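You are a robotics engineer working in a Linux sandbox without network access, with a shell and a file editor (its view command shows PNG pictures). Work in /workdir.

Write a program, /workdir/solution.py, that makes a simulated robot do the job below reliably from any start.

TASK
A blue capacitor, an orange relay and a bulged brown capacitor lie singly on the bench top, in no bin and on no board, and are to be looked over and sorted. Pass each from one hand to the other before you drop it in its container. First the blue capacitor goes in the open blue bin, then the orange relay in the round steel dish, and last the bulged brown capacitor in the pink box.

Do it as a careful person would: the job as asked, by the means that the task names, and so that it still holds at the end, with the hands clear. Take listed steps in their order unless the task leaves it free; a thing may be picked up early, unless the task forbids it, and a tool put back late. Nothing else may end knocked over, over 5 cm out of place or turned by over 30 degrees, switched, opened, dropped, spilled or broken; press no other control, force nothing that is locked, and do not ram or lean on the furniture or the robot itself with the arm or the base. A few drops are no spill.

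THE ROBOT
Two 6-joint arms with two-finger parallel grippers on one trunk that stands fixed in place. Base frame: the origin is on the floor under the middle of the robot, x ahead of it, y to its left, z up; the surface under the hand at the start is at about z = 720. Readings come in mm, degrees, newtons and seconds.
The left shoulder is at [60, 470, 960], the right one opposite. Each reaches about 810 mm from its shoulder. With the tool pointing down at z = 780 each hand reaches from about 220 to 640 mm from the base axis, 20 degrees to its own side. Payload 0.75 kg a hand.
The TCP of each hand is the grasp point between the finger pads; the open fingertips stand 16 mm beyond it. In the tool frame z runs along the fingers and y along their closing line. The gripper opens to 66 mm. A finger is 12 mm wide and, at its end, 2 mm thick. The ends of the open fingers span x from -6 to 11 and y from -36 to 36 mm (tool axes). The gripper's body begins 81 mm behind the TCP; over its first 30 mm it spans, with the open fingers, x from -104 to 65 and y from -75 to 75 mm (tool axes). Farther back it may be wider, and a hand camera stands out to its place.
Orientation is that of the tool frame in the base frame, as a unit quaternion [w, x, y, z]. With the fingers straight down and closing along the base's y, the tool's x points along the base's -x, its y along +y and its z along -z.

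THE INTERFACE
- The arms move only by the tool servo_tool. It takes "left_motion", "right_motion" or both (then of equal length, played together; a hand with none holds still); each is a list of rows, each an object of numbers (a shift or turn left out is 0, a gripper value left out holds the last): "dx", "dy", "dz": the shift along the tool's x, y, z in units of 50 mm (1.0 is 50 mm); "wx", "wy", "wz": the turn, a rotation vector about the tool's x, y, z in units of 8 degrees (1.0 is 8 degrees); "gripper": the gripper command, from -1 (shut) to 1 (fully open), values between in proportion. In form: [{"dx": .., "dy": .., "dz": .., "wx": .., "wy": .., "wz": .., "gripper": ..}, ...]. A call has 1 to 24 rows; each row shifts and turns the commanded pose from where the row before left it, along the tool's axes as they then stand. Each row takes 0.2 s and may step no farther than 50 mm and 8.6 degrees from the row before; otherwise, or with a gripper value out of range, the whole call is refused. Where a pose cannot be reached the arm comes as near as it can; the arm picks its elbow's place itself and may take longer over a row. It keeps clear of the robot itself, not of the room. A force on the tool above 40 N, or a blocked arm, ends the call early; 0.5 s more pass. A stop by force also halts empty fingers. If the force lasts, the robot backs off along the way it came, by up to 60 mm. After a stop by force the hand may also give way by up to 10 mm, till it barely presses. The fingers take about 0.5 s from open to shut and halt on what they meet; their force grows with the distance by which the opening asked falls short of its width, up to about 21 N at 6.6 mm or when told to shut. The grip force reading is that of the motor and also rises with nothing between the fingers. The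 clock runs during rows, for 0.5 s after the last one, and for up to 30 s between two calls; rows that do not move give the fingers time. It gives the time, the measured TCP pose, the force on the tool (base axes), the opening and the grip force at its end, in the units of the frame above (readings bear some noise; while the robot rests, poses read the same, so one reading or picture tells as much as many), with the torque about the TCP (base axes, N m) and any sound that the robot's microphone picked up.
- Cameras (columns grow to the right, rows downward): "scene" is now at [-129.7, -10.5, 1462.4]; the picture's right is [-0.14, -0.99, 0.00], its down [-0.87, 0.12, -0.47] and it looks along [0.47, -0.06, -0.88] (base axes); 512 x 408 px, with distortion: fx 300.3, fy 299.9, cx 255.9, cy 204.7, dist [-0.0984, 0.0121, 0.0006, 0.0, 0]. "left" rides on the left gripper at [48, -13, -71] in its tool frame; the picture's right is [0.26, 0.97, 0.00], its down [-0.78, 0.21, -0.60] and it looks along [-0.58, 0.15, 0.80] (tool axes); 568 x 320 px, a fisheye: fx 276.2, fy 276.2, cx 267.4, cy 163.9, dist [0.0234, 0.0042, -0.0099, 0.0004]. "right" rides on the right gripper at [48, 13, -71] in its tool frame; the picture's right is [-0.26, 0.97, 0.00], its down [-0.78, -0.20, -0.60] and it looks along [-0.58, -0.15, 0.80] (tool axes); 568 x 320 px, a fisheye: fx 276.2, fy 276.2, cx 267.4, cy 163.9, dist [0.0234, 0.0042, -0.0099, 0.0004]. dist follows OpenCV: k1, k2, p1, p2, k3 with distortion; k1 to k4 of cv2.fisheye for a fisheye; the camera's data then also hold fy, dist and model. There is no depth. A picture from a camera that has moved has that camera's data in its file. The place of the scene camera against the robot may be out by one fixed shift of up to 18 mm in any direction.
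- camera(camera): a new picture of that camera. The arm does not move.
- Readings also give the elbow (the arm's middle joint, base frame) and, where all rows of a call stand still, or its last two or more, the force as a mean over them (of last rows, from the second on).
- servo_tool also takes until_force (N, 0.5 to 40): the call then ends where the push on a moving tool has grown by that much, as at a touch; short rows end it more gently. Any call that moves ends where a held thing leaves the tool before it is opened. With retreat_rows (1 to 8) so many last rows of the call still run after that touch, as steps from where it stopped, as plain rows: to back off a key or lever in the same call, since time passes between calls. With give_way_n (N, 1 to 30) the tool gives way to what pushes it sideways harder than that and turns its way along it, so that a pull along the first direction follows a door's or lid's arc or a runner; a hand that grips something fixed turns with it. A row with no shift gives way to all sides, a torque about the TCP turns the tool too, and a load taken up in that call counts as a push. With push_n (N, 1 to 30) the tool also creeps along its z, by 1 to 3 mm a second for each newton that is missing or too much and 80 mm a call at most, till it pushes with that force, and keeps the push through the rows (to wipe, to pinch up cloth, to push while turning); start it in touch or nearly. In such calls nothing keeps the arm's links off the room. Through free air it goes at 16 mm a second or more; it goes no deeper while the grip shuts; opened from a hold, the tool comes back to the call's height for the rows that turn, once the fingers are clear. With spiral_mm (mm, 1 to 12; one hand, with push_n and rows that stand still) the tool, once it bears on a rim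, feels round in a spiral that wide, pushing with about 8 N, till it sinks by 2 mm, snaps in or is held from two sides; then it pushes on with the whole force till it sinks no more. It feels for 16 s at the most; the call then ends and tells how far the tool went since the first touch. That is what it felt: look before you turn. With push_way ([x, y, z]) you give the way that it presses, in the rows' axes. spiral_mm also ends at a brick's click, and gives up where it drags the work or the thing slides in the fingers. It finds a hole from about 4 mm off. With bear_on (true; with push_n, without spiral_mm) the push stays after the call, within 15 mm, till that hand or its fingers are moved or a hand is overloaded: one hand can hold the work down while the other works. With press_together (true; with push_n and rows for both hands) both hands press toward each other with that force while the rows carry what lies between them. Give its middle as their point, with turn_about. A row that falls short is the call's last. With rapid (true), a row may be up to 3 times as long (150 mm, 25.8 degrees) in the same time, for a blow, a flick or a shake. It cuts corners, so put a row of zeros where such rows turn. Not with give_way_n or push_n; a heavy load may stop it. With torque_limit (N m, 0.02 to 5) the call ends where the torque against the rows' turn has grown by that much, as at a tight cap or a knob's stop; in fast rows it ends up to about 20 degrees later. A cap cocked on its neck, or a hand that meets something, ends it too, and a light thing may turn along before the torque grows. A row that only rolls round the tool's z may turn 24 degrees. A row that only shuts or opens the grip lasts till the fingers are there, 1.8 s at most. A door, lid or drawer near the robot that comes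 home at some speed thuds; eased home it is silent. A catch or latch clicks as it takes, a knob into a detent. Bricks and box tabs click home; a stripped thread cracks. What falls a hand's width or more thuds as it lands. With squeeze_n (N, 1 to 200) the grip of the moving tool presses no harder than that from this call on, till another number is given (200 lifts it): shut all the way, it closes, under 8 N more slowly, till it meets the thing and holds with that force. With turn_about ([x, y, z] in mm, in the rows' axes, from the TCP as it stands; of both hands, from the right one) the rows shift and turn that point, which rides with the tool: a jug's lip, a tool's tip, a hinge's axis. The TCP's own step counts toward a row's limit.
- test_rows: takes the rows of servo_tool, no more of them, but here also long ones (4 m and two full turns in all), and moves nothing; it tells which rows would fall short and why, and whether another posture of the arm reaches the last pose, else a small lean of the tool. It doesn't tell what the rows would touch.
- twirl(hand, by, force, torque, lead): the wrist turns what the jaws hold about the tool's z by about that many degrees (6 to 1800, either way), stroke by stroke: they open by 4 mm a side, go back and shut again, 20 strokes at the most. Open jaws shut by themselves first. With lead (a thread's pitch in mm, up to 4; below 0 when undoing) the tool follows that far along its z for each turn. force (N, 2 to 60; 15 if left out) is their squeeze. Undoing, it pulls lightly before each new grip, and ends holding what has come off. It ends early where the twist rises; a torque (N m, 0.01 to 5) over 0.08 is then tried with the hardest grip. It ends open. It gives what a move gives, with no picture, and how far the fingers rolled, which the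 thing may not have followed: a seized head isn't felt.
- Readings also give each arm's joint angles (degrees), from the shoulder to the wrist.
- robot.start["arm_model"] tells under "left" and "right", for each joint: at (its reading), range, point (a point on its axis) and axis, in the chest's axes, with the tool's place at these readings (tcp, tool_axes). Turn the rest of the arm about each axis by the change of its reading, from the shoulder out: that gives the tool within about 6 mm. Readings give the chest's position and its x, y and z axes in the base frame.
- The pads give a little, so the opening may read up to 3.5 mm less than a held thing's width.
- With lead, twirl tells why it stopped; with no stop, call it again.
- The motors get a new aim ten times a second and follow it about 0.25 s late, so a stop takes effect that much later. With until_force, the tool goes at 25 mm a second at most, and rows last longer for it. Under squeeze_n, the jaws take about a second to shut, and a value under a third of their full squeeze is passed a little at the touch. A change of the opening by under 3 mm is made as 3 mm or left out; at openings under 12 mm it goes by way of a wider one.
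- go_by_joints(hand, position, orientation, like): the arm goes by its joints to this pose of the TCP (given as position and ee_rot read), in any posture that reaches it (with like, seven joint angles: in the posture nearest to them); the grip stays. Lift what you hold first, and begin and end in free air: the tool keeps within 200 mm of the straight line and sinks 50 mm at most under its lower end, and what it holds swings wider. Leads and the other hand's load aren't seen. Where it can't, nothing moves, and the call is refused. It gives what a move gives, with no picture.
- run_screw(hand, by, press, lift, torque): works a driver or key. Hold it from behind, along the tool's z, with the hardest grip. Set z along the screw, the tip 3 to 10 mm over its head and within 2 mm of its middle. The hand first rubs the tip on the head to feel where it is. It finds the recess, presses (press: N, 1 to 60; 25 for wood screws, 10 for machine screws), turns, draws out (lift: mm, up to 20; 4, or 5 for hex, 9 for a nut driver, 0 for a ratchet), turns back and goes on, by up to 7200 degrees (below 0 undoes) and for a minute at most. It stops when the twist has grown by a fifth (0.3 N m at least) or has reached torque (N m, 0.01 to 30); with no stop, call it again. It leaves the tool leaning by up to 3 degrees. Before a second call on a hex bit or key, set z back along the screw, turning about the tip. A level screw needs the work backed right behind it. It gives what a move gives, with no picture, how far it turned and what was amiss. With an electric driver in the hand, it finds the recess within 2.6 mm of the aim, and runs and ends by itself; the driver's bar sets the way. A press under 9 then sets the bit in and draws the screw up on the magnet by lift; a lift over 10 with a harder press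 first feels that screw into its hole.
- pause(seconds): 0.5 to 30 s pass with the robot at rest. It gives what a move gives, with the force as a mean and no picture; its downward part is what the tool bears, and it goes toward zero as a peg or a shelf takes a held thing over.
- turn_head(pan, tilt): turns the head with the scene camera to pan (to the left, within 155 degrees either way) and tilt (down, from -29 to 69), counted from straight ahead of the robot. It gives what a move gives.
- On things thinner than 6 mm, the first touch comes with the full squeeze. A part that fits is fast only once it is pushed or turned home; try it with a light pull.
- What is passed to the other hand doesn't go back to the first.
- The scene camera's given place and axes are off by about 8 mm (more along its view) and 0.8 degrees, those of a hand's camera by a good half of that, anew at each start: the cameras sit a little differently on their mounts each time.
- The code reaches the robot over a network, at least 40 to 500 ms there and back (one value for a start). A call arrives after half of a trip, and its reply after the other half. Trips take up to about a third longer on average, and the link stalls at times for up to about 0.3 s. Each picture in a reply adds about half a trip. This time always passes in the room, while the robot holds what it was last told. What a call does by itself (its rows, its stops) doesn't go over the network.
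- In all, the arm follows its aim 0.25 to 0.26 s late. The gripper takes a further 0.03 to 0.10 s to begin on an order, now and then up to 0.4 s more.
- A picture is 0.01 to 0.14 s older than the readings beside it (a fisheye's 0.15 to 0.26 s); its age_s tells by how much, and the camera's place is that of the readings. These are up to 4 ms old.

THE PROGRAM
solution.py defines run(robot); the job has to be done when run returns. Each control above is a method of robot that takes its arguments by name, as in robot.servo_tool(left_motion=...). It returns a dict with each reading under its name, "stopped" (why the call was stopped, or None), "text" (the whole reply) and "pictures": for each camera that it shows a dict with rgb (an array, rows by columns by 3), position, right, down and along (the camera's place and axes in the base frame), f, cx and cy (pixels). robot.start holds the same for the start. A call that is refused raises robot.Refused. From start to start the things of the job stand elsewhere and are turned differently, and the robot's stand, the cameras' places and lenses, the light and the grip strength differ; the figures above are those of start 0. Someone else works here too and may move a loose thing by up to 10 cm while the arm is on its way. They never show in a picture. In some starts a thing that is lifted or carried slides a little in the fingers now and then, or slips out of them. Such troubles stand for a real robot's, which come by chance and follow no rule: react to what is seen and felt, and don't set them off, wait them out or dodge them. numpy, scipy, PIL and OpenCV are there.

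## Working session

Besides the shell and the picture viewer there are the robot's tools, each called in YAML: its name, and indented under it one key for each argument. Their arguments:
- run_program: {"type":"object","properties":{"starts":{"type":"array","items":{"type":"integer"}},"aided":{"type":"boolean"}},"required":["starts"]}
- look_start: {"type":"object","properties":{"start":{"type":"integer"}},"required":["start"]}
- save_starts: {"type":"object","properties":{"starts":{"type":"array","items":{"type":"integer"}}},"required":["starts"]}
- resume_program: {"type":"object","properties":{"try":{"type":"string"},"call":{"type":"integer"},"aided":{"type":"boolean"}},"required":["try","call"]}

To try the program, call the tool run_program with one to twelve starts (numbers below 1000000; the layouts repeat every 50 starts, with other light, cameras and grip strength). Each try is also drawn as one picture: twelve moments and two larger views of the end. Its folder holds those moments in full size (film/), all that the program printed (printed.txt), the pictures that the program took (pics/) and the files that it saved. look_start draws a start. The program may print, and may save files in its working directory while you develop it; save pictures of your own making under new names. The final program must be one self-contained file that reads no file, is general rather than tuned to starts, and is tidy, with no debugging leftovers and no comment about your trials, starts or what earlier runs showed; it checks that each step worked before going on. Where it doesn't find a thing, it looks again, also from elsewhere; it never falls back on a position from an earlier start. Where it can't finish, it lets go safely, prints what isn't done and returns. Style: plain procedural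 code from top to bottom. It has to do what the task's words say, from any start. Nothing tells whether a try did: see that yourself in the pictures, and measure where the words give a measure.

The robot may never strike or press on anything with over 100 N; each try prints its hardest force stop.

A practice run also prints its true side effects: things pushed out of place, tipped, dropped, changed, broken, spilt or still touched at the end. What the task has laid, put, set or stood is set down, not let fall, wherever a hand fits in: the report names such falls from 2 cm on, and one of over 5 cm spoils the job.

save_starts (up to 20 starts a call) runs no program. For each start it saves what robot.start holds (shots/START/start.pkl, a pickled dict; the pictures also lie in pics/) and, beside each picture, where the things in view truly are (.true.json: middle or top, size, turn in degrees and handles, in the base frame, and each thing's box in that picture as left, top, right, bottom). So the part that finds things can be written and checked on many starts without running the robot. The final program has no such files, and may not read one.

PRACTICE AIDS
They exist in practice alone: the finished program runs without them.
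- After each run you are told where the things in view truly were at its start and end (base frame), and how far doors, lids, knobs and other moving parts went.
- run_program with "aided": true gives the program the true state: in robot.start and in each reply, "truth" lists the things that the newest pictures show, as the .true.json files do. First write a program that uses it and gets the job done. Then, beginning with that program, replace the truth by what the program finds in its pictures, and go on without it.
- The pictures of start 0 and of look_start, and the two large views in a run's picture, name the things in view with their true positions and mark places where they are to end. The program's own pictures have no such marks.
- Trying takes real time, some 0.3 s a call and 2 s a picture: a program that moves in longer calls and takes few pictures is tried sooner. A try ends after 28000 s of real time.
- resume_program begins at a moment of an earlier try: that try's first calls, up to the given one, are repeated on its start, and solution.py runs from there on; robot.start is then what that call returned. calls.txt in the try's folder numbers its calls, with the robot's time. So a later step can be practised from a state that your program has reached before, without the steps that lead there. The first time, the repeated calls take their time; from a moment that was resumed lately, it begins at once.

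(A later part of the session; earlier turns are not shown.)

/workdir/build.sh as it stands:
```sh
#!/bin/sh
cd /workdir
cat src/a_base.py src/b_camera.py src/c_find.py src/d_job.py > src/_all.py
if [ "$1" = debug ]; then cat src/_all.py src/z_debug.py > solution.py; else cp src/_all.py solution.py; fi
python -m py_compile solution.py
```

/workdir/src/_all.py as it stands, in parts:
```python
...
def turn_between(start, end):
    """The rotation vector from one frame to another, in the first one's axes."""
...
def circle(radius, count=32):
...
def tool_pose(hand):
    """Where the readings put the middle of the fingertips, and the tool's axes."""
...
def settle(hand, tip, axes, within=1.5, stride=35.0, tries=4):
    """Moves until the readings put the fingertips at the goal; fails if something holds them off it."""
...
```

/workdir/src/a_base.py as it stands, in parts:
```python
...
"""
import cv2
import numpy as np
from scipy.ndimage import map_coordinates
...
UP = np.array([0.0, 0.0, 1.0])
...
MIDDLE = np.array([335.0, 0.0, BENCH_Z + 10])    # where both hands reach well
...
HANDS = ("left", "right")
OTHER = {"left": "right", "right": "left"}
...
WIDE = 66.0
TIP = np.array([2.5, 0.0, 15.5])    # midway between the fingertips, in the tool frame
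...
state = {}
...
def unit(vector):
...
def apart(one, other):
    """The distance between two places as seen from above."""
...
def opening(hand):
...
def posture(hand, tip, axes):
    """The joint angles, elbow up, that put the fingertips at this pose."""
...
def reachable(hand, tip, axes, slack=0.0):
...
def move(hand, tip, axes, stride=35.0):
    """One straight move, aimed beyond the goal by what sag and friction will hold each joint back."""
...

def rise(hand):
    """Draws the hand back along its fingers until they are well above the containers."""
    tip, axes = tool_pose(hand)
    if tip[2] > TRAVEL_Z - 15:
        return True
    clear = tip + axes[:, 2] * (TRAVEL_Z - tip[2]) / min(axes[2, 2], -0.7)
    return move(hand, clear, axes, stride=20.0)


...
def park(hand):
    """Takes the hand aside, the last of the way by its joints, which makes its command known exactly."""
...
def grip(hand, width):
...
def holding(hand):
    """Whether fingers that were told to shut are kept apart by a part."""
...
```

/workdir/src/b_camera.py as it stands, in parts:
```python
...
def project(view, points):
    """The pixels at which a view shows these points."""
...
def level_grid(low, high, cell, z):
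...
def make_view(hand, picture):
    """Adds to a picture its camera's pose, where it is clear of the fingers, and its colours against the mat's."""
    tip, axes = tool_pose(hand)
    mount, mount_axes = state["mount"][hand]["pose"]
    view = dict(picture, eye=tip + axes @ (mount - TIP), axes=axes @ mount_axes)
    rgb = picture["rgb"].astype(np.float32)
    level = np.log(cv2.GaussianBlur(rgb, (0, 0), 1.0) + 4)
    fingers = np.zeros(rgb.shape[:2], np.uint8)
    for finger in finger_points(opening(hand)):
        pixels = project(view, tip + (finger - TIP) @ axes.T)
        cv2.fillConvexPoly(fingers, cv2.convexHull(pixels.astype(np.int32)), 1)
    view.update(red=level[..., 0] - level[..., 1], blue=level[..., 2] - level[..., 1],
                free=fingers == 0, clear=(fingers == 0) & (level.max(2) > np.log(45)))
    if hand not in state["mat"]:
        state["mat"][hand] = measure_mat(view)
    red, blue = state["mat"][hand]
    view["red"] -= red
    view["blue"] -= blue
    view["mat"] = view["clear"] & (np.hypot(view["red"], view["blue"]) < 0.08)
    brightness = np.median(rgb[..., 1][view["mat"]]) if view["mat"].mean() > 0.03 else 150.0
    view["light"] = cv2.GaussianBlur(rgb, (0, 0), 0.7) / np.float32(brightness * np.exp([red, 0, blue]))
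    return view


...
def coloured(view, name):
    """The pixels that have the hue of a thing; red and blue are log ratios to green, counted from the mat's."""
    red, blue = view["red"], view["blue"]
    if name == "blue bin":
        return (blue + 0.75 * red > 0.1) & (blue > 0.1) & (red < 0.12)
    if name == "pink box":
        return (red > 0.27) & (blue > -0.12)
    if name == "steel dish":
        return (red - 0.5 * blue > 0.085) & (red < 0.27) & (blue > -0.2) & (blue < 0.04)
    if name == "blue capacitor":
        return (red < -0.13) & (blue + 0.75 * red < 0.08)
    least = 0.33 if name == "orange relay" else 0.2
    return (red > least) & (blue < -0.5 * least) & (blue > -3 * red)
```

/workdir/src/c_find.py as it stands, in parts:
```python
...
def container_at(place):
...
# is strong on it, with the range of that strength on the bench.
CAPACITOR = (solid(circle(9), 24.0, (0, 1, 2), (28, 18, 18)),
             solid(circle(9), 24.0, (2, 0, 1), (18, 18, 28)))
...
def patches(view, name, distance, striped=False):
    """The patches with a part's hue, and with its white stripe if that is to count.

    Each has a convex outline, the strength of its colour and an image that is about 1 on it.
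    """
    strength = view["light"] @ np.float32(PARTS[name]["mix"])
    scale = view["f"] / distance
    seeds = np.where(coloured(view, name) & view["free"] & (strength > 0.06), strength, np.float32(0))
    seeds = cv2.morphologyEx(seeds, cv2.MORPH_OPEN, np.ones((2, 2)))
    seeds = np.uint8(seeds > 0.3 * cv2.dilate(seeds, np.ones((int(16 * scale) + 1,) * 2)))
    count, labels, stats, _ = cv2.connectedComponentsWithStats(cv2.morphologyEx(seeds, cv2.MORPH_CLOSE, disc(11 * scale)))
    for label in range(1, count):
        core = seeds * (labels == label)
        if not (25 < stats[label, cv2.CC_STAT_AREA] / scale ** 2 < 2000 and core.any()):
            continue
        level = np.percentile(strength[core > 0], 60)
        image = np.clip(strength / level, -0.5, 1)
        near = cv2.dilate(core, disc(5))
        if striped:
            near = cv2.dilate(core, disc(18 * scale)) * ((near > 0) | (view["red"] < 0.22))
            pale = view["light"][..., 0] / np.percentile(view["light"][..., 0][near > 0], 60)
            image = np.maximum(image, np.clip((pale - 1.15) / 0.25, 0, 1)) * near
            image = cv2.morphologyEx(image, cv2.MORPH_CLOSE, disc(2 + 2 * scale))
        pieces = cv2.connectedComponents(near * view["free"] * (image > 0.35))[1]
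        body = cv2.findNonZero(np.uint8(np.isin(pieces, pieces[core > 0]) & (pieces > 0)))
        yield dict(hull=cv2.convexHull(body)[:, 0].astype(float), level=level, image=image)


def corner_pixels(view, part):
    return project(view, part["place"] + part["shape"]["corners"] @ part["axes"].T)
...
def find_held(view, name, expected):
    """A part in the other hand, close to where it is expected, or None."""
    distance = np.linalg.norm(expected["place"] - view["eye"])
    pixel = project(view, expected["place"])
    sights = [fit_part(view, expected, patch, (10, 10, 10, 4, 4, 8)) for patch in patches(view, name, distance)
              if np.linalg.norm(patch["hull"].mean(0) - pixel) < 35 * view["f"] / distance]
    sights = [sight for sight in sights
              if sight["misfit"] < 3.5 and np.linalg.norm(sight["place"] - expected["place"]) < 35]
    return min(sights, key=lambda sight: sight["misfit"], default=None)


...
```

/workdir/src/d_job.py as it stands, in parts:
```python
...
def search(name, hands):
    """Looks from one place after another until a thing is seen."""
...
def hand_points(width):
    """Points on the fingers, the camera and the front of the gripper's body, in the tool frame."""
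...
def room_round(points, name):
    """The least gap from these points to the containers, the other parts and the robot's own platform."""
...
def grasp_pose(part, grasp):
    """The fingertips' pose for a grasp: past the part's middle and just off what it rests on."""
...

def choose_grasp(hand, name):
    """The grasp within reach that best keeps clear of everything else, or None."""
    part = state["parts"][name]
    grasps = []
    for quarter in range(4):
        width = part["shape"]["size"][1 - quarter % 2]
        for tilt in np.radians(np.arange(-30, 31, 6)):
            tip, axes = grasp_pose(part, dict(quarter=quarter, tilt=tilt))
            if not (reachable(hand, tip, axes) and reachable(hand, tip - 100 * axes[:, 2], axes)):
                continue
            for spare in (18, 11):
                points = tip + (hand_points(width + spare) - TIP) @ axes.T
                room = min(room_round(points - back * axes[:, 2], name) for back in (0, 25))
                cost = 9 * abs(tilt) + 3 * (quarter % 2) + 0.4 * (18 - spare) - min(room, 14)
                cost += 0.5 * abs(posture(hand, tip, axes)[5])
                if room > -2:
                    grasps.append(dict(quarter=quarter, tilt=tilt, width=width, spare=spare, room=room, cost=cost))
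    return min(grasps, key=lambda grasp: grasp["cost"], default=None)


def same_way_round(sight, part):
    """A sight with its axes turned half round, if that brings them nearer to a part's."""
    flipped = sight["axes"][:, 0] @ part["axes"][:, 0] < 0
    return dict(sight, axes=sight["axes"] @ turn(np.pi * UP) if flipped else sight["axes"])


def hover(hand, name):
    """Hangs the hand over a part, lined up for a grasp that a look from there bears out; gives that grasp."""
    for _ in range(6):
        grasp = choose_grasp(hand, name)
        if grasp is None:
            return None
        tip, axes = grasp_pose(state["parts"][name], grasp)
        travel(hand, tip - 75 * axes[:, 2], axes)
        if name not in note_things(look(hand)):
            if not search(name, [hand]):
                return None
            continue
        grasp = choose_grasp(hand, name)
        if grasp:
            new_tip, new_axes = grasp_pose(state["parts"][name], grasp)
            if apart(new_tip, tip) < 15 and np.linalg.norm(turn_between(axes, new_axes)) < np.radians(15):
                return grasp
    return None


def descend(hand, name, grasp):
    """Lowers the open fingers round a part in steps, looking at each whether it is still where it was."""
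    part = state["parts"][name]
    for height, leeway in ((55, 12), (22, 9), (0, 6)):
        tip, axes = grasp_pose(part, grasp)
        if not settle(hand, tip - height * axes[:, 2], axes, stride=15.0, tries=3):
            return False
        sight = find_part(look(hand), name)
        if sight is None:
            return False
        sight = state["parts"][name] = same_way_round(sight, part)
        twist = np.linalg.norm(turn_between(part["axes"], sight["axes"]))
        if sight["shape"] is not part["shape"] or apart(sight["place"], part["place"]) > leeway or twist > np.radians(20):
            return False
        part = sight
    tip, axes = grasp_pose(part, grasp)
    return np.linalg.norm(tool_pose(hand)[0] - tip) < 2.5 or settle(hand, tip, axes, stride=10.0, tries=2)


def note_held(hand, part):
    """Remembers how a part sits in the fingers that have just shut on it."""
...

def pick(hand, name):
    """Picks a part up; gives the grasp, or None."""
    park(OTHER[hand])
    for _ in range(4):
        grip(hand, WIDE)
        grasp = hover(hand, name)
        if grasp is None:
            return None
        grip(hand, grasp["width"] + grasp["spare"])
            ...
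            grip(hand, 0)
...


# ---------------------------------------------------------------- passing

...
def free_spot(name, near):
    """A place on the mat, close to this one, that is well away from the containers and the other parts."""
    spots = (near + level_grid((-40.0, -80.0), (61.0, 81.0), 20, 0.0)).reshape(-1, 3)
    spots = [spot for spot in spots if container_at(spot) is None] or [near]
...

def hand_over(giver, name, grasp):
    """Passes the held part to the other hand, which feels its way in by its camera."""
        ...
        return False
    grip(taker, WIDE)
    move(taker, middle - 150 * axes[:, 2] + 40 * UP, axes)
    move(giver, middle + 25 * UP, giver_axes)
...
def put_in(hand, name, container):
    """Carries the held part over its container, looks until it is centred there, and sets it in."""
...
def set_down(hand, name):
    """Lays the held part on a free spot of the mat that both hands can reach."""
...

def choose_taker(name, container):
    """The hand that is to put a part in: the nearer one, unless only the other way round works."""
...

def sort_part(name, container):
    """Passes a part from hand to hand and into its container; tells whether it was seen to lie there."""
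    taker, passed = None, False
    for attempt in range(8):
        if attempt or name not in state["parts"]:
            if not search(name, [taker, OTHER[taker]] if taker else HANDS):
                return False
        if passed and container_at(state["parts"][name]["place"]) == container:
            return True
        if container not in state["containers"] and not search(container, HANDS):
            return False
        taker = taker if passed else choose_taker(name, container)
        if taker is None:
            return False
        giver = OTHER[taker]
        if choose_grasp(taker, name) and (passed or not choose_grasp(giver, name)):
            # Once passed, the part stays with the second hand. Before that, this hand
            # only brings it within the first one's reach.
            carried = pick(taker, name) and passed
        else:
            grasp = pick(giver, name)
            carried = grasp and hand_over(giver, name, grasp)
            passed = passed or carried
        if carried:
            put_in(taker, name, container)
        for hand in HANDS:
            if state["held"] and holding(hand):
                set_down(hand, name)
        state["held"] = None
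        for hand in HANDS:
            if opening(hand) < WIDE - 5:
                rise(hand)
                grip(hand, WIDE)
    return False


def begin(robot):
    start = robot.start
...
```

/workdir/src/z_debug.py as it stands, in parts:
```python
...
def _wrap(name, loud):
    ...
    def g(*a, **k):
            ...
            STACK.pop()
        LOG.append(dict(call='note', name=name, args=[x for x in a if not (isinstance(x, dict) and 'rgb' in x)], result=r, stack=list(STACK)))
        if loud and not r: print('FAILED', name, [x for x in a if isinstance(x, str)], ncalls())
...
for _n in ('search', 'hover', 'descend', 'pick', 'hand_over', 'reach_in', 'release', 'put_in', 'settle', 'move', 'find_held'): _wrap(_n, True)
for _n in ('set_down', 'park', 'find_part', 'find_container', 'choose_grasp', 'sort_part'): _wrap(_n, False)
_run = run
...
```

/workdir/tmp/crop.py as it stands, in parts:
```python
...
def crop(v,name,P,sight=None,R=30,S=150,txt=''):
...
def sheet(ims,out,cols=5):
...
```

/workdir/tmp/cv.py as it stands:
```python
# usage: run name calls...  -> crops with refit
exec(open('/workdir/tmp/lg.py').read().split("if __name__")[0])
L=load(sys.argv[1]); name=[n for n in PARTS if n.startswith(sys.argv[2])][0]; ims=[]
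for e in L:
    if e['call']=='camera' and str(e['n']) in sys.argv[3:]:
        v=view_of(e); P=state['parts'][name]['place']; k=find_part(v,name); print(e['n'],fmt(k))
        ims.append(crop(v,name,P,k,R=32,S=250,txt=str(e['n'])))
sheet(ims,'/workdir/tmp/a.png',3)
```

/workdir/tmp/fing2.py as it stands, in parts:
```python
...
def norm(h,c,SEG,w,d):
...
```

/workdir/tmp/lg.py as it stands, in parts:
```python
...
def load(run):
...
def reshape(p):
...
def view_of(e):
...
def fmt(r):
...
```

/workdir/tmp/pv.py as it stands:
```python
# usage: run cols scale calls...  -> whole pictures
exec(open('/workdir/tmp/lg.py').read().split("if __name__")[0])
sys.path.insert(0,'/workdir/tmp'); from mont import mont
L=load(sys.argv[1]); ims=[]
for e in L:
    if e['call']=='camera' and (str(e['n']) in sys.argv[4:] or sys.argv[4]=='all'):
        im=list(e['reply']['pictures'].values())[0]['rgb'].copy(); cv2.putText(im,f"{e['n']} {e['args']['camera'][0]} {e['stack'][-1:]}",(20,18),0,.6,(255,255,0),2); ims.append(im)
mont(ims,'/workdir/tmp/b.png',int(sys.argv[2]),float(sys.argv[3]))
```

View /workdir/tmp/a.png

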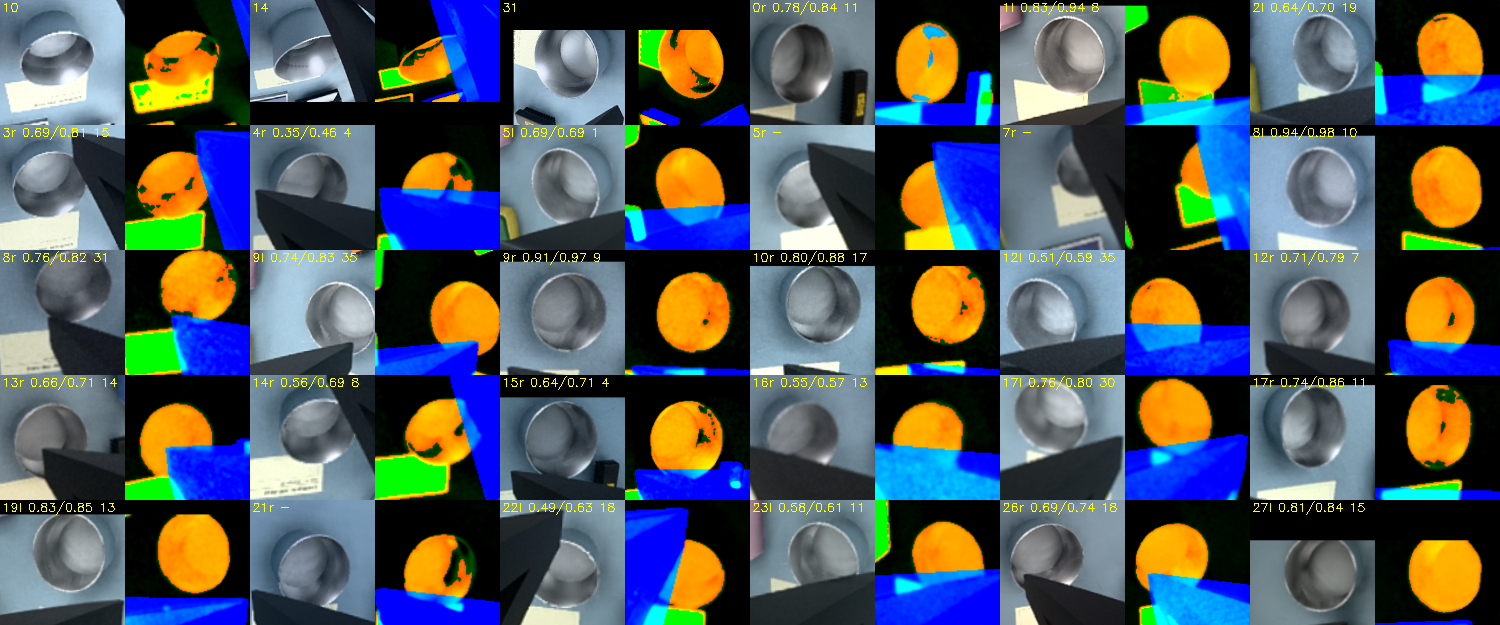

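```bash
cd /workdir; python - <<'E'
s=open('src/b_camera.py').read()
s=s.replace("""        return (red - 0.5 * blue > 0.085) & (red < 0.27) & (blue > -0.2) & (blue < 0.04)""","""        return (red - 0.5 * blue > 0.06) & (red < 0.27) & (blue > -0.2) & (blue < 0.04) & (view["light"][..., 1] < 1.3)""")
open('src/b_camera.py','w').write(s)
s=open('src/c_find.py').read()
s=s.replace("circle(9), 24.0","circle(8.9), 23.7")
s=s.replace('''        pieces = cv2.connectedComponents(near * view["free"] * (image > 0.35))[1]
        body = cv2.findNonZero(np.uint8(np.isin(pieces, pieces[core > 0]) & (pieces > 0)))
        yield dict(hull=cv2.convexHull(body)[:, 0].astype(float), level=level, image=image)
''','''        pieces = cv2.connectedComponents(near * view["free"] * (image > 0.35))[1]
        shares = np.bincount(pieces[core > 0], minlength=pieces.max() + 1) / core.sum()
        body = cv2.findNonZero(np.uint8((shares[pieces] > 0.08) & (pieces > 0)))
        if body is not None:
            yield dict(hull=cv2.convexHull(body)[:, 0].astype(float), level=level, image=image)
''')
open('src/c_find.py','w').write(s)
s=open('src/d_job.py').read()
s=s.replace("((55, 12), (22, 9), (0, 6))","((50, 12), (18, 8))")
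s=s.replace('''    tip, axes = grasp_pose(part, grasp)
    return np.linalg.norm(tool_pose(hand)[0] - tip) < 2.5 or settle(hand, tip, axes, stride=10.0, tries=2)
''','''    return settle(hand, *grasp_pose(part, grasp), within=2, stride=10.0, tries=3)
''')
s=s.replace("axes, stride=15.0, tries=3):","axes, within=2.5, stride=15.0, tries=3):")
open('src/d_job.py','w').write(s)
E
./build.sh debug; python tmp/cv.py 8 bl 14 19 23 27 42 46; python tmp/f1.py 0 30 | grep -o "std [^|]*" | tr '\n' ' '
```

```text
14 [ 328.1 -117.6  720.8] y-1 [28 18 18] s0.81 m0.9 L0.25
19 [ 325.4 -116.5  727.9] y-2 [28 18 18] s0.70 m0.2 L0.25
23 [ 325.7 -116.   728.4] y-2 [28 18 18] s0.94 m0.3 L0.25
27 [ 326.  -115.8  728.7] y-1 [28 18 18] s0.92 m0.2 L0.26
42 [ 325.4 -116.   728.4] y-2 [28 18 18] s0.92 m0.2 L0.24
46 [ 325.9 -115.8  728.5] y-1 [28 18 18] s0.92 m0.2 L0.25
std [  1 -11] 0.75/0.83  std [-8  5] 0.88/0.94  std [-20  -9] 0.53/0.58  std [-11  15] 0.67/0.70 std [-13  -3] 0.40/0.42  std [ -5 -15] 0.73/0.81  std [4 2] 0.41/0.46  std [-1  0] 0.68/0.72  std [13 -6] 0.51/0.58  std [-1  8] 0.93/0.97  std [-29  16] 0.74/0.82  std [ 4 35] 0.76/0.83  std [2 9] 0.87/0.96  std [-6 16] 0.78/0.87  std [ 7 -5] 0.53/0.57  std [4 6] 0.73/0.79  std [  4 -13] 0.67/0.70  std [-5  7] 0.57/0.67  std [12 13] 0.41/0.46  std [4 1] 0.64/0.71  std [ -1 -11] 0.57/0.60  std [-24 -18] 0.75/0.79  std [-10   4] 0.78/0.86 std [-12   4] 0.82/0.85  std [  8 -16] 0.60/0.63 std [12  4] 0.56/0.70  std [-6 10] 0.59/0.63  std [-30   6] 0.74/0.76  std [-22   8] 0.53/0.57  std [ -4 -18] 0.71/0.74  std [12  7] 0.81/0.83  std [22 -1] 0.74/0.81  std [-18  -4] 0.59/0.61  std [ 14 -24] 0.84/0.93  std [-1 37] 0.85/0.96  std [7 1] 0.79/0.84  
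```

run_program:
  starts: [3]

```text
start 3: the program ran to its end; ended at 550 s after 324 calls; force stops 0; side effects: capacitor went back to the first hand; picture: runs/009_start3/film.png
truly, at the start (base frame, mm): blue capacitor middle [326.0, -110.0, 729.0], turned -90.0 degrees; blue parts bin middle [341.0, 186.0, 745.0], turned -110.0 degrees; orange relay middle [370.0, -56.0, 727.0], turned -60.0 degrees; steel dish middle [471.0, -65.0, 745.0], turned -6.0 degrees; bulged brown capacitor middle [306.0, 0.0, 729.0], turned -90.0 degrees; pink antistatic box middle [424.0, -191.0, 745.0], turned 178.0 degrees; parts scale tare button middle [554.0, 185.0, 739.0], slid to -0.0 (shut 0.0, open 2.0); board brush middle [560.0, 80.0, 736.0], turned 0.0 degrees; flux remover spray button middle [670.0, 85.0, 862.0], slid to -0.0 (shut 0.0, open 3.0); job card middle [590.0, -80.0, 720.0], turned -93.0 degrees; sponge middle [580.0, -260.0, 736.0]; flux remover can middle [670.0, 85.0, 785.0], turned -90.0 degrees; parts scale middle [640.0, 240.0, 729.0], turned -90.0 degrees
truly, at the end (base frame, mm): blue capacitor middle [357.0, 13.0, 729.0], turned 150.0 degrees; blue parts bin middle [341.0, 186.0, 745.0], turned -110.0 degrees; orange relay middle [370.0, -56.0, 727.0], turned -60.0 degrees; steel dish middle [471.0, -65.0, 745.0], turned -6.0 degrees; bulged brown capacitor middle [306.0, 0.0, 729.0], turned -90.0 degrees; pink antistatic box middle [424.0, -191.0, 745.0], turned 178.0 degrees; blue wiping cloth middle [482.0, -642.0, 801.0], its own corners [[360.0, -516.0, 801.0], [355.0, -755.0, 802.0], [597.0, -762.0, 801.0], [601.0, -523.0, 801.0]], 100% lying open; sponge middle [580.0, -260.0, 736.0]; red control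 board middle [575.0, 560.0, 727.0], turned -90.0 degrees; parts scale middle [640.0, 240.0, 729.0], turned -90.0 degrees; top cabinet drawer middle [474.0, -640.0, 670.0], slid to 0.0 (shut 0.0, open 420.0); board brush middle [560.0, 80.0, 736.0], turned 0.0 degrees
truly, parts that move: parts scale tare button slides from 0 (shut) to 2 (open) mm: -0 at the start, -0 to -0 on the way, -0 at the end; flux remover spray button slides from 0 (shut) to 3 (open) mm: -0 at the start, -0 to -0 on the way, -0 at the end; green start button slides from 0 (shut) to 3 (open) mm: -0 at the start, -0 to -0 on the way, -0 at the end; top cabinet drawer slides from 0 (shut) to 420 (open) mm: 0 at the start, 0 to 0 on the way, 0 at the end; print button slides from 0 (shut) to 3 (open) mm: -0 at the start, -0 to -0 on the way, -0 at the end; label printer switch turns from 0 (shut) to 60 (open) degrees: 0 at the start, 0 to 0 on the way, 0 at the end
FAILED find_held ['blue capacitor'] 29
FAILED reach_in ['left', 'blue capacitor'] 29
FAILED find_held ['blue capacitor'] 33
FAILED reach_in ['left', 'blue capacitor'] 33
FAILED find_held ['blue capacitor'] 38
FAILED reach_in ['left', 'blue capacitor'] 38
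FAILED hand_over ['right', 'blue capacitor'] 39
FAILED find_held ['blue capacitor'] 76
FAILED reach_in ['left', 'blue capacitor'] 76
FAILED find_held ['blue capacitor'] 81
FAILED reach_in ['left', 'blue capacitor'] 81
FAILED find_held ['blue capacitor'] 85
FAILED reach_in ['left', 'blue capacitor'] 85
FAILED hand_over ['right', 'blue capacitor'] 86
FAILED find_held ['blue capacitor'] 125
FAILED reach_in ['left', 'blue capacitor'] 125
FAILED find_held ['blue capacitor'] 128
FAILED reach_in ['left', 'blue capacitor'] 128
FAILED find_held ['blue capacitor'] 132
FAILED reach_in ['left', 'blue capacitor'] 132
FAILED hand_over ['right', 'blue capacitor'] 133
FAILED find_held ['blue capacitor'] 168
FAILED reach_in ['left', 'blue capacitor'] 168
FAILED find_held ['blue capacitor'] 173
FAILED reach_in ['left', 'blue capacitor'] 173
FAILED find_held ['blue capacitor'] 177
FAILED reach_in ['left', 'blue capacitor'] 177
FAILED hand_over ['right', 'blue capacitor'] 178
FAILED find_held ['blue capacitor'] 216
FAILED reach_in ['left', 'blue capacitor'] 216
FAILED find_held ['blue capacitor'] 219
FAILED reach_in ['left', 'blue capacitor'] 219
FAILED find_held ['blue capacitor'] 223
FAILED reach_in ['left', 'blue capacitor'] 223
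FAILED hand_over ['right', 'blue capacitor'] 224
FAILED descend ['right', 'blue capacitor'] 249
FAILED hover ['right', 'blue capacitor'] 251
FAILED pick ['right', 'blue capacitor'] 251
FAILED find_held ['blue capacitor'] 303
FAILED reach_in ['left', 'blue capacitor'] 303
FAILED find_held ['blue capacitor'] 307
FAILED reach_in ['left', 'blue capacitor'] 307
FAILED find_held ['blue capacitor'] 311
FAILED reach_in ['left', 'blue capacitor'] 311
FAILED hand_over ['right', 'blue capacitor'] 312
Not done: the blue capacitor is not known to be in the blue bin.
Not done: the orange relay is not known to be in the steel dish.
Not done: the brown capacitor is not known to be in the pink box.
calls 324 t 550.0
```

```bash
cd /workdir; python tmp/lg.py 9 19 39 'blue capacitor'; python tmp/lg.py 9 243 300 'blue capacitor' | grep -v settle | cut -c1-120; python tmp/pv.py 9 3 0.9 29 33 76 125 249 251
```

```text
19 r 3 [ 325.  -117.3  738.9] o36.0 [3 2 6] ['descend', 'settle'] 
20 look right ['descend']
      find_part ['blue capacitor'] [ 325.8 -116.1  728.2] y-2 [28 18 18] s0.89 m0.2 L0.24
21 r 3 [ 325.5 -115.5  721.2] o36.0 [ -8 -12   6] ['descend', 'settle'] 
      descend ['right', 'blue capacitor'] True
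22 r grip [ 325.5 -114.6  721. ] o16.3 [ -9 -11   6] ['sort_part', 'pick'] 
23 r 7 [ 326.6 -115.1  820.6] o16.3 [-1  1 -9] ['sort_part', 'pick'] 
      pick ['right', 'blue capacitor'] q0 t0 w18+18 room16
24 l grip [300.4 369.3 937.5] o66.0 [ 4 -2 -3] ['sort_part', 'hand_over'] 
25 l 21 [353.7 147.4 942.5] o66.0 [2 1 6] ['sort_part', 'hand_over'] 
26 r 15 [355.4  -2.6 894.2] o16.3 [ 13   8 -11] ['sort_part', 'hand_over'] 
27 r 3 [356.3   2.1 872.5] o16.3 [-10  -9   7] ['hand_over', 'settle'] 
28 l 4 [358.   73.9 888.6] o66.0 [-8  7  6] ['reach_in', 'settle'] 
29 look left ['reach_in']
      find_held ['blue capacitor'] None
      reach_in ['left', 'blue capacitor'] None
30 l 4 [355.3 154.  906. ] o66.0 [ 10  -4 -10] ['sort_part', 'hand_over'] 
31 l 4 [359.7  71.8 889.2] o66.0 [-8  8  6] ['reach_in', 'settle'] 
32 l 2 [354.5  74.  890.2] o66.0 [  9  -7 -10] ['reach_in', 'settle'] 
33 look left ['reach_in']
      find_held ['blue capacitor'] None
      reach_in ['left', 'blue capacitor'] None
34 l 4 [354.3 150.3 907.6] o66.0 [ 10  -5 -10] ['sort_part', 'hand_over'] 
35 l 4 [360.   74.2 892. ] o66.0 [-8  7  6] ['reach_in', 'settle'] 
36 l 2 [355.9  75.8 888.2] o66.0 [  9  -4 -10] ['reach_in', 'settle'] 
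37 l 2 [358.6  74.1 892.8] o66.0 [ -1   2 -11] ['reach_in', 'settle'] 
38 look left ['reach_in']
      find_held ['blue capacitor'] None
      reach_in ['left', 'blue capacitor'] None
39 l 4 [357.  153.9 911.2] o66.0 [  9  -6 -11] ['sort_part', 'hand_over'] 
      hand_over ['right', 'blue capacitor'] False
243 r grip [ 300.4 -370.5  941. ] o66.0 [-5 -2  2] ['sort_part', 'pick'] 
      choose_grasp ['right', 'blue capacitor'] q0 t0 w18+18 room10
244 r 13 [350.6   2.7 826. ] o66.0 [-15 -23  -1] ['pick', 'hover'] 
245 r 2 [351.3   1.1 799. ] o66.0 [1 5 6] ['pick', 'hover'] 
246 look right ['hover']
      find_part ['blue capacitor'] [354.6  -1.8 728.2] y58 [28 18 18] s0.84 m0.3 L0.24
      choose_grasp ['right', 'blue capacitor'] q0 t0 w18+18 room4
      hover ['right', 'blue capacitor'] q0 t0 w18+18 room4
247 r grip [352.1   0.2 797.7] o36.0 [3 6 5] ['sort_part', 'pick'] 
249 look right ['descend']
      find_part ['blue capacitor'] [419.9  64.9 726. ] y34 [28 18 18] s0.97 m2.8 L0.20
      descend ['right', 'blue capacitor'] False
250 r 5 [354.4  -5.2 818.2] o36.0 [-1 -2 -9] ['sort_part', 'pick'] 
251 r grip [354.7  -4.9 818.1] o66.0 [ 9 12  2] ['sort_part', 'pick'] 
      choose_grasp ['right', 'blue capacitor'] None
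      hover ['right', 'blue capacitor'] None
      pick ['right', 'blue capacitor'] None
252 r 13 [ 302.5 -371.8  943.1] o66.0 [13  5 -1] ['search', 'park'] 
253 r 1 [ 302.6 -370.8  942.7] o66.0 [ 1 -1  6] ['search', 'park'] 
254 l 11 [419.8  66.7 844.9] o66.0 [-14  16   0] ['sort_part', 'search'] 
255 look left ['search']
      find_part ['blue capacitor'] [415.4  69.4 734.6] y37 [28 18 18] s0.97 m0.6 L0.18
      search ['blue capacitor'] True
      choose_grasp ['right', 'blue capacitor'] None
      choose_grasp ['left', 'blue capacitor'] q0 t30 w18+18 room2
      choose_grasp ['right', 'blue capacitor'] None
256 l grip [419.9  66.3 845. ] o66.0 [-13  16   0] ['sort_part', 'pick'] 
      choose_grasp ['left', 'blue capacitor'] q0 t30 w18+18 room2
257 l 13 [443.6  89.6 795.7] o66.0 [-19  12   3] ['pick', 'hover'] 
258 look left ['hover']
      find_part ['blue capacitor'] [415.4  70.1 726.4] y37 [28 18 18] s0.92 m0.5 L0.21
      choose_grasp ['left', 'blue capacitor'] q3 t6 w28+18 room6
      choose_grasp ['left', 'blue capacitor'] q3 t6 w28+18 room6
259 l 4 [460.2  96.  825.5] o66.0 [-2  0 -7] ['pick', 'hover'] 
260 l 13 [421.1  64.5 821.1] o66.0 [ 22 -23  -3] ['pick', 'hover'] 
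261 l 3 [421.8  61.1 803.4] o66.0 [ 3 -3  5] ['pick', 'hover'] 
262 look left ['hover']
      find_part ['blue capacitor'] [415.4  69.1 732.2] y38 [28 18 18] s0.94 m0.5 L0.20
      choose_grasp ['left', 'blue capacitor'] q3 t6 w28+18 room7
      hover ['left', 'blue capacitor'] q3 t6 w28+18 room7
263 l grip [420.4  61.1 801.7] o46.1 [-7  8  2] ['sort_part', 'pick'] 
265 look left ['descend']
      find_part ['blue capacitor'] [415.1  69.  729.9] y38 [28 18 18] s0.86 m0.6 L0.21
267 look left ['descend']
      find_part ['blue capacitor'] [414.5  69.3 729.5] y38 [28 18 18] s0.79 m0.6 L0.23
      descend ['left', 'blue capacitor'] True
269 l grip [414.3  69.4 722. ] o27.1 [ 11 -15   7] ['sort_part', 'pick'] 
270 l 8 [421.5  63.3 818.1] o27.1 [ 1 -2 -7] ['sort_part', 'pick'] 
      pick ['left', 'blue capacitor'] q3 t6 w28+18 room7
271 l 8 [250.8 114.  939.2] o27.1 [  8 -13   0] ['sort_part', 'set_down'] 
272 look left ['set_down']
273 l 9 [374.6  -2.4 825.8] o27.1 [-15  22   0] ['sort_part', 'set_down'] 
274 l 3 [374.5   1.3 786.5] o27.1 [ 3 -3  5] ['sort_part', 'set_down'] 
276 l grip [377.6  -1.3 726.5] o37.2 [-8 12  4] ['set_down', 'release'] 
277 l 7 [378.3  -1.7 816.6] o37.2 [ 1  0 -8] ['set_down', 'release'] 
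278 l grip [378.7  -2.2 817.6] o66.0 [ 1 -2 -7] ['set_down', 'release'] 
      release ['left', 'blue capacitor'] True
      set_down ['left', 'blue capacitor'] None
279 l 2 [376.5  -0.7 844.2] o66.0 [ 17 -24  -3] ['sort_part', 'search'] 
280 look left ['search']
      find_part ['blue capacitor'] [381.4  -7.8 733.8] y33 [28 18 18] s1.00 m0.5 L0.20
      search ['blue capacitor'] True
      choose_grasp ['right', 'blue capacitor'] q0 t0 w18+18 room14
      choose_grasp ['left', 'blue capacitor'] q2 t0 w18+18 room14
      choose_grasp ['right', 'blue capacitor'] q0 t0 w18+18 room14
281 l 13 [294.9 368.5 939.1] o66.0 [11 -6 -1] ['pick', 'park'] 
282 l 1 [299.3 369.3 939.9] o66.0 [-10   2  -4] ['pick', 'park'] 
283 r grip [ 300.7 -369.9  939.9] o66.0 [-2 -1  1] ['sort_part', 'pick'] 
      choose_grasp ['right', 'blue capacitor'] q0 t0 w18+18 room14
284 r 13 [380.8  -8.5 824.4] o66.0 [-15 -23  -1] ['pick', 'hover'] 
285 r 2 [380.2  -8.3 801.2] o66.0 [-6 -8  3] ['pick', 'hover'] 
286 look right ['hover']
      find_part ['blue capacitor'] [384.4  -9.3 725.4] y32 [28 18 18] s0.88 m0.4 L0.24
      choose_grasp ['right', 'blue capacitor'] q0 t-6 w18+18 room14
      hover ['right', 'blue capacitor'] q0 t-6 w18+18 room14
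287 r grip [380.5  -7.8 801. ] o36.0 [0 2 5] ['sort_part', 'pick'] 
290 look right ['descend']
      find_part ['blue capacitor'] [384.7  -9.1 726.3] y32 [28 18 18] s0.84 m0.2 L0.25
293 look right ['descend']
      find_part ['blue capacitor'] [385.   -8.9 727.4] y32 [28 18 18] s0.83 m0.2 L0.25
      descend ['right', 'blue capacitor'] True
296 r grip [385.8  -8.8 721.8] o16.3 [-14 -20   5] ['sort_part', 'pick'] 
297 r 8 [374.8 -13.6 819.7] o16.3 [-2 -2 -9] ['sort_part', 'pick'] 
      pick ['right', 'blue capacitor'] q0 t-6 w18+18 room14
298 l grip [300.9 369.4 940.5] o66.0 [-3  2  1] ['sort_part', 'hand_over'] 
299 l 22 [336.1 148.9 941.9] o66.0 [2 0 6] ['sort_part', 'hand_over'] 
300 r 17 [335.1  -0.4 898.5] o16.3 [ 10   8 -12] ['sort_part', 'hand_over'] 
```

View /workdir/tmp/b.png

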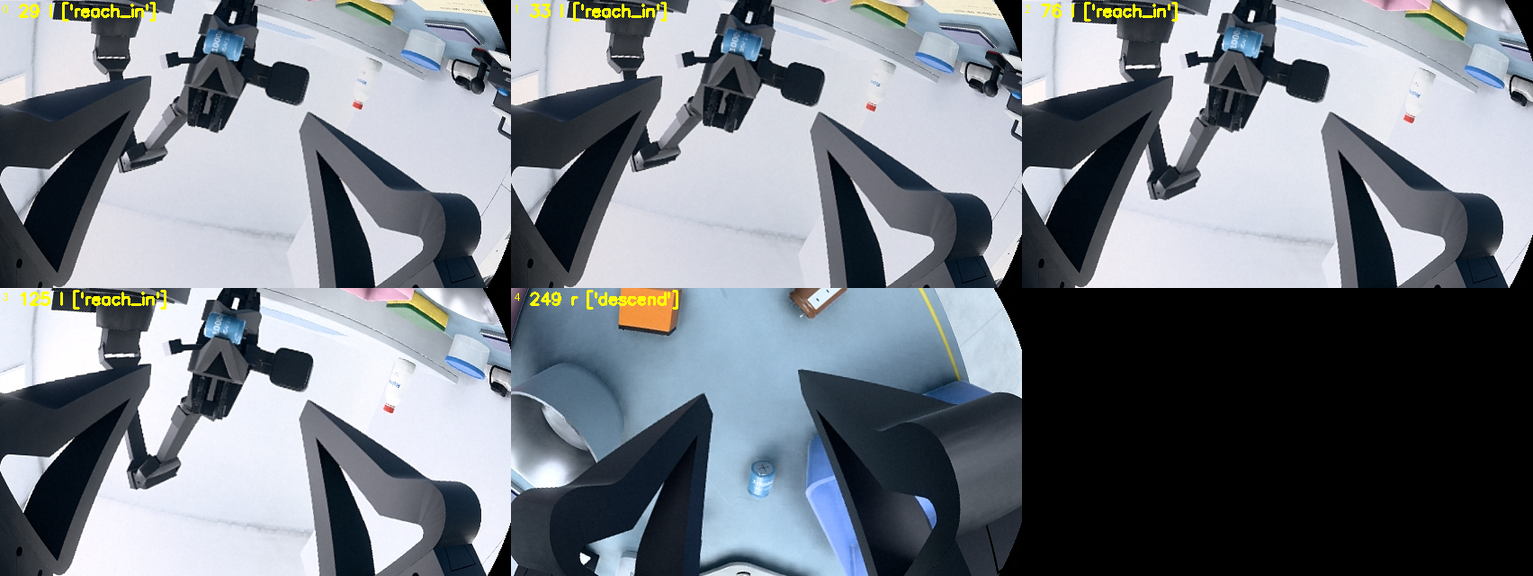

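```bash
cd /workdir; cat > tmp/hv.py <<'E'
# usage: run [calls...] -> handover crops with refit
exec(open('/workdir/tmp/lg.py').read().split("if __name__")[0])
ims=[]
for run in sys.argv[1].split(','):
  L=load(run)
  for i,e in enumerate(L):
    if e['call']=='camera' and e['stack'][-1:]==['reach_in'] and (len(sys.argv)<3 or str(e['n']) in sys.argv[2:]):
        v=view_of(e); name,exp=L[i+1]['args']; exp=reshape(exp); k=find_held(v,name,exp); print(run,e['n'],exp['place'],'->',fmt(k), np.degrees(turn_between(exp['axes'],k['axes'])) if k else '')
        u=np.int32(project(v,exp['place'])); 
        if not k: print('   hue',v['red'][u[1],u[0]],v['blue'][u[1],u[0]],v['light'][u[1],u[0]],e['mat'])
        ims.append(crop(v,name,exp['place'],k,R=32,S=125,txt=f"{run}:{e['n']}"))
sheet(ims,'/workdir/tmp/a.png',6)
E
sed -i 's/for p in patches(v,name,d if v\[.eye.\]\[2\]-P\[2\]<60 else v\[.eye.\]\[2\]-720, v\[.eye.\]\[2\]-P\[2\]>=60 and/for p in patches(v,name,d if P[2]>800 else v["eye"][2]-720, P[2]<=800 and/' tmp/crop.py; python tmp/hv.py 9 29 33 76 125 168 303
```

```text
9 29 [356.6  -4.9 874. ] -> None 
   hue -0.27470693 0.12047489 [1.7 2.3 2.6] {'left': array([-0.1,  0.1], dtype=float32), 'right': array([-0.2,  0.1], dtype=float32)}
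9 33 [356.9  -3.6 874.6] -> None 
   hue -0.23127565 0.096682146 [1.9 2.4 2.7] {'left': array([-0.1,  0.1], dtype=float32), 'right': array([-0.2,  0.1], dtype=float32)}
9 76 [296.3 -86.5 873.7] -> None 
   hue -0.24752578 0.11376484 [2.5 3.3 3.7] {'left': array([-0.1,  0.1], dtype=float32), 'right': array([-0.2,  0.1], dtype=float32)}
9 125 [295.8 -87.6 871.6] -> None 
   hue -0.25878438 0.104009226 [1.6 2.1 2.3] {'left': array([-0.1,  0.1], dtype=float32), 'right': array([-0.2,  0.1], dtype=float32)}
9 168 [293.7 -86.  872.5] -> None 
   hue -0.2602311 0.10976274 [2.2 2.8 3.1] {'left': array([-0.1,  0.1], dtype=float32), 'right': array([-0.2,  0.1], dtype=float32)}
9 303 [335.3  -5.2 872.8] -> None 
   hue -0.21450433 0.09247024 [1.9 2.4 2.7] {'left': array([-0.1,  0.1], dtype=float32), 'right': array([-0.2,  0.1], dtype=float32)}
```

View /workdir/tmp/a.png

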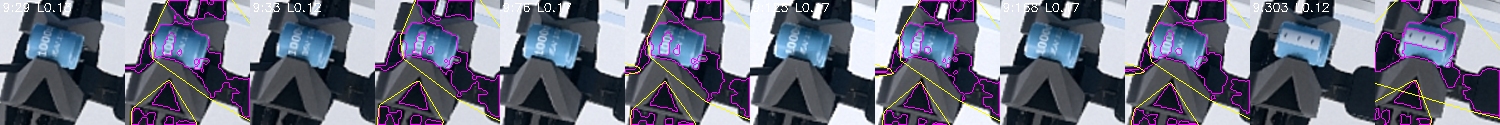

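```bash
cd /workdir; python - <<'E'
s=open('src/b_camera.py').read()
s=s.replace('''    brightness = np.median(rgb[..., 1][view["mat"]]) if view["mat"].mean() > 0.03 else 150.0
''','''    mat_levels = rgb[..., 1][view["mat"] & (rgb[..., 1] > 70)]
    brightness = np.median(mat_levels) if axes[2, 2] < -0.5 and len(mat_levels) > 5000 else 150.0
''')
s=s.replace('''        return (red < -0.13) & (blue + 0.75 * red < 0.08)''','''        return (red < -0.13) & (blue + 0.75 * red < 0.08) & (view["light"][..., 2] > 0.35)''')
open('src/b_camera.py','w').write(s)

s=open('src/d_job.py').read()
a=s.index('def choose_grasp'); b=s.index('def same_way_round')
s=s[:a]+'''def room_for(name, grasp, tip, axes):
    """The least gap round the open hand, at a pose and on its way down to it."""
    points = tip + (hand_points(grasp["width"] + grasp["spare"]) - TIP) @ axes.T
    return min(room_round(points - back * axes[:, 2], name) for back in (0, 25))


def grasps(hand, name):
    """The grasps within reach that keep clear of everything else, the best first."""
    part = state["parts"][name]
    found = []
    for quarter, tilt, spare in product(range(4), np.radians(np.arange(-30, 31, 6)), (18, 11)):
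        grasp = dict(quarter=quarter, tilt=tilt, spare=spare, width=part["shape"]["size"][1 - quarter % 2])
        tip, axes = grasp_pose(part, grasp)
        if reachable(hand, tip, axes) and reachable(hand, tip - 100 * axes[:, 2], axes):
            room = room_for(name, grasp, tip, axes)
            awkward = 9 * abs(tilt) + 3 * (quarter % 2) + 0.4 * (18 - spare) + 0.5 * abs(posture(hand, tip, axes)[5])
            if room > -2:
                found.append(dict(grasp, room=room, cost=awkward - min(room, 14)))
    return sorted(found, key=lambda grasp: grasp["cost"])


def choose_grasp(hand, name):
    return next(iter(grasps(hand, name)), None)


def choose_nudge(hand, name):
    """A grasp whose open fingers can slide the part along their closing line toward the middle, or None."""
    part = state["parts"][name]
    found = []
    for grasp in grasps(hand, name):
        tip, axes = grasp_pose(part, grasp)
        for longest in (70, 45):
            way = axes[:, 1] * np.clip(axes[:, 1] @ (MIDDLE - part["place"]), -longest, longest)
            room = min(room_for(name, grasp, tip + share * way, axes) for share in (0.25, 0.5, 0.75, 1))
            if np.linalg.norm(way) > 25 and room > 0 and reachable(hand, tip + way, axes):
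                found.append(dict(grasp, way=way, cost=grasp["cost"] - min(room, 14) - 0.3 * np.linalg.norm(way)))
    return min(found, key=lambda grasp: grasp["cost"], default=None)


'''+s[b:]
s=s.replace('''def hover(hand, name):''','''def hover(hand, name, choose):''')
s=s.replace('''        grasp = choose_grasp(hand, name)
        if grasp is None:
            return None
        tip, axes = grasp_pose(state''','''        grasp = choose(hand, name)
        if grasp is None:
            return None
        tip, axes = grasp_pose(state''')
s=s.replace('''        grasp = choose_grasp(hand, name)
        if grasp:
''','''        grasp = choose(hand, name)
        if grasp:
''')
a=s.index('def pick('); b=s.index('# ---------------------------------------------------------------- passing')
s=s[:a]+'''def straddle(hand, name, choose):
    """Gets the open fingers down on either side of a part; gives the grasp, or None."""
    park(OTHER[hand])
    for _ in range(4):
        grasp = hover(hand, name, choose)
        if grasp is None:
            return None
        grip(hand, grasp["width"] + grasp["spare"])
        if descend(hand, name, grasp):
            return grasp
        withdraw(hand)
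    return None


def withdraw(hand):
    rise(hand)
    grip(hand, WIDE)


def pick(hand, name):
    """Picks a part up; gives the grasp, or None."""
    grasp = straddle(hand, name, choose_grasp)
    if grasp is None:
        return None
    grip(hand, 0)
    if holding(hand) and abs(opening(hand) + 1.5 - grasp["width"]) < 7:
        note_held(hand, state["parts"][name])
        rise(hand)
        return grasp if holding(hand) else None
    grip(hand, grasp["width"] + grasp["spare"])
    withdraw(hand)
    return None


def nudge(hand, name):
    """Slides a part toward the other hand without taking hold of it."""
    grasp = straddle(hand, name, choose_nudge)
    if grasp:
        tip, axes = grasp_pose(state["parts"][name], grasp)
        move(hand, tip + grasp["way"] + 2 * UP, axes, stride=6.0)
        move(hand, tool_pose(hand)[0] - 4 * unit(grasp["way"]), axes)
        state["parts"][name]["place"] = state["parts"][name]["place"] + grasp["way"]
        withdraw(hand)


'''+s[b:]
s=s.replace('''            rise(hand)
            grip(hand, WIDE)
            state["held"] = None''','''            withdraw(hand)
            state["held"] = None''')
s=s.replace("level_grid((-40.0, -80.0), (61.0, 81.0), 20, 0.0)","level_grid((0.0, -60.0), (41.0, 61.0), 20, 0.0)")
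a=s.index('def choose_taker'); b=s.index('def begin')
s=s[:a]+'''def sort_part(name, container):
    """Passes a part to the hand nearer its container and sets it in; tells whether it was seen to lie there."""
    if container not in state["containers"] and not search(container, HANDS):
        return False
    taker = min(HANDS, key=lambda hand: apart(state["containers"][container]["place"], state["shoulder"][hand]))
    giver, passed = OTHER[taker], False
    for attempt in range(9):
        # Once it has been passed, a part that gets away is the second hand's to pick up.
        hand = taker if passed else giver
        if (attempt or name not in state["parts"]) and not search(name, (hand, OTHER[hand])):
            return False
        if passed and container_at(state["parts"][name]["place"]) == container:
            return True
        if attempt and not choose_grasp(hand, name):
            nudge(OTHER[hand], name)
            continue
        grasp = pick(hand, name)
        if grasp and not passed:
            passed = hand_over(giver, name, grasp)
        if grasp and passed:
            put_in(taker, name, container)
        empty_hands(name)
    return False


def empty_hands(name):
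    """Sets down a part that is still held, and opens both hands."""
    for hand in HANDS:
        if state["held"] and holding(hand):
            set_down(hand, name)
    state["held"] = None
    for hand in HANDS:
        if opening(hand) < WIDE - 5:
            withdraw(hand)


'''+s[b:]
s=s.replace('''    grip(taker, WIDE)
    move(taker, middle - 150''','''    move(taker, middle - 150''')
open('src/d_job.py','w').write(s)
s=open('src/a_base.py').read()
s=s.replace('import cv2\n','from itertools import product\n\nimport cv2\n')
open('src/a_base.py','w').write(s)
s=open('src/z_debug.py').read()
s=s.replace("'choose_grasp', 'sort_part')","'choose_grasp', 'choose_nudge', 'nudge', 'sort_part')").replace("not (isinstance(x, dict) and 'rgb' in x)]","not (isinstance(x, dict) and 'rgb' in x) and not callable(x)]")
open('src/z_debug.py','w').write(s)
E
./build.sh debug;  python tmp/hv.py 9 29 33 76 125 168 303
```

```text
9 29 [356.6  -4.9 874. ] -> [351.3 -13.9 866.4] y14 [28 18 18] s0.95 m0.8 L0.24 [ 0.3 13.6  3.8]
9 33 [356.9  -3.6 874.6] -> [351.  -15.1 866.6] y-15 [28 18 18] s0.97 m0.8 L0.24 [ -0.4 -15.2  -1.5]
9 76 [296.3 -86.5 873.7] -> [289.1 -96.  866.2] y13 [28 18 18] s0.95 m0.6 L0.25 [ 0.2 12.4  4. ]
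9 125 [295.8 -87.6 871.6] -> [289.  -96.7 863.6] y0 [28 18 18] s0.80 m1.1 L0.24 [-0.   0.1  0.3]
9 168 [293.7 -86.  872.5] -> [287.2 -92.1 864.4] y0 [28 18 18] s0.91 m0.9 L0.24 [-0.  -0.3  1.4]
9 303 [335.3  -5.2 872.8] -> [328.5 -11.6 864.2] y-1 [28 18 18] s0.83 m0.9 L0.25 [ 0.  -0.5  1.6]
```

View /workdir/tmp/a.png

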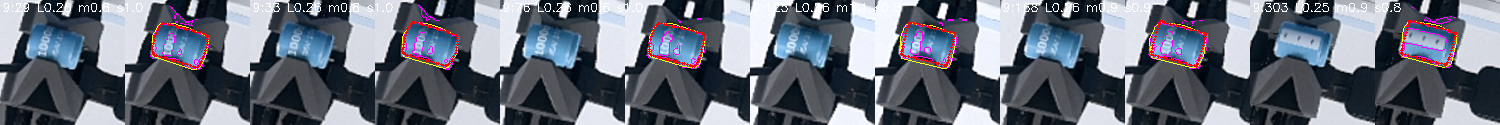

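```bash
cd /workdir; sed -i 's/(10, 10, 10, 4, 4, 8)/(10, 10, 10, 1, 4, 1)/' src/c_find.py; ./build.sh debug
```

```text
(no output)
```

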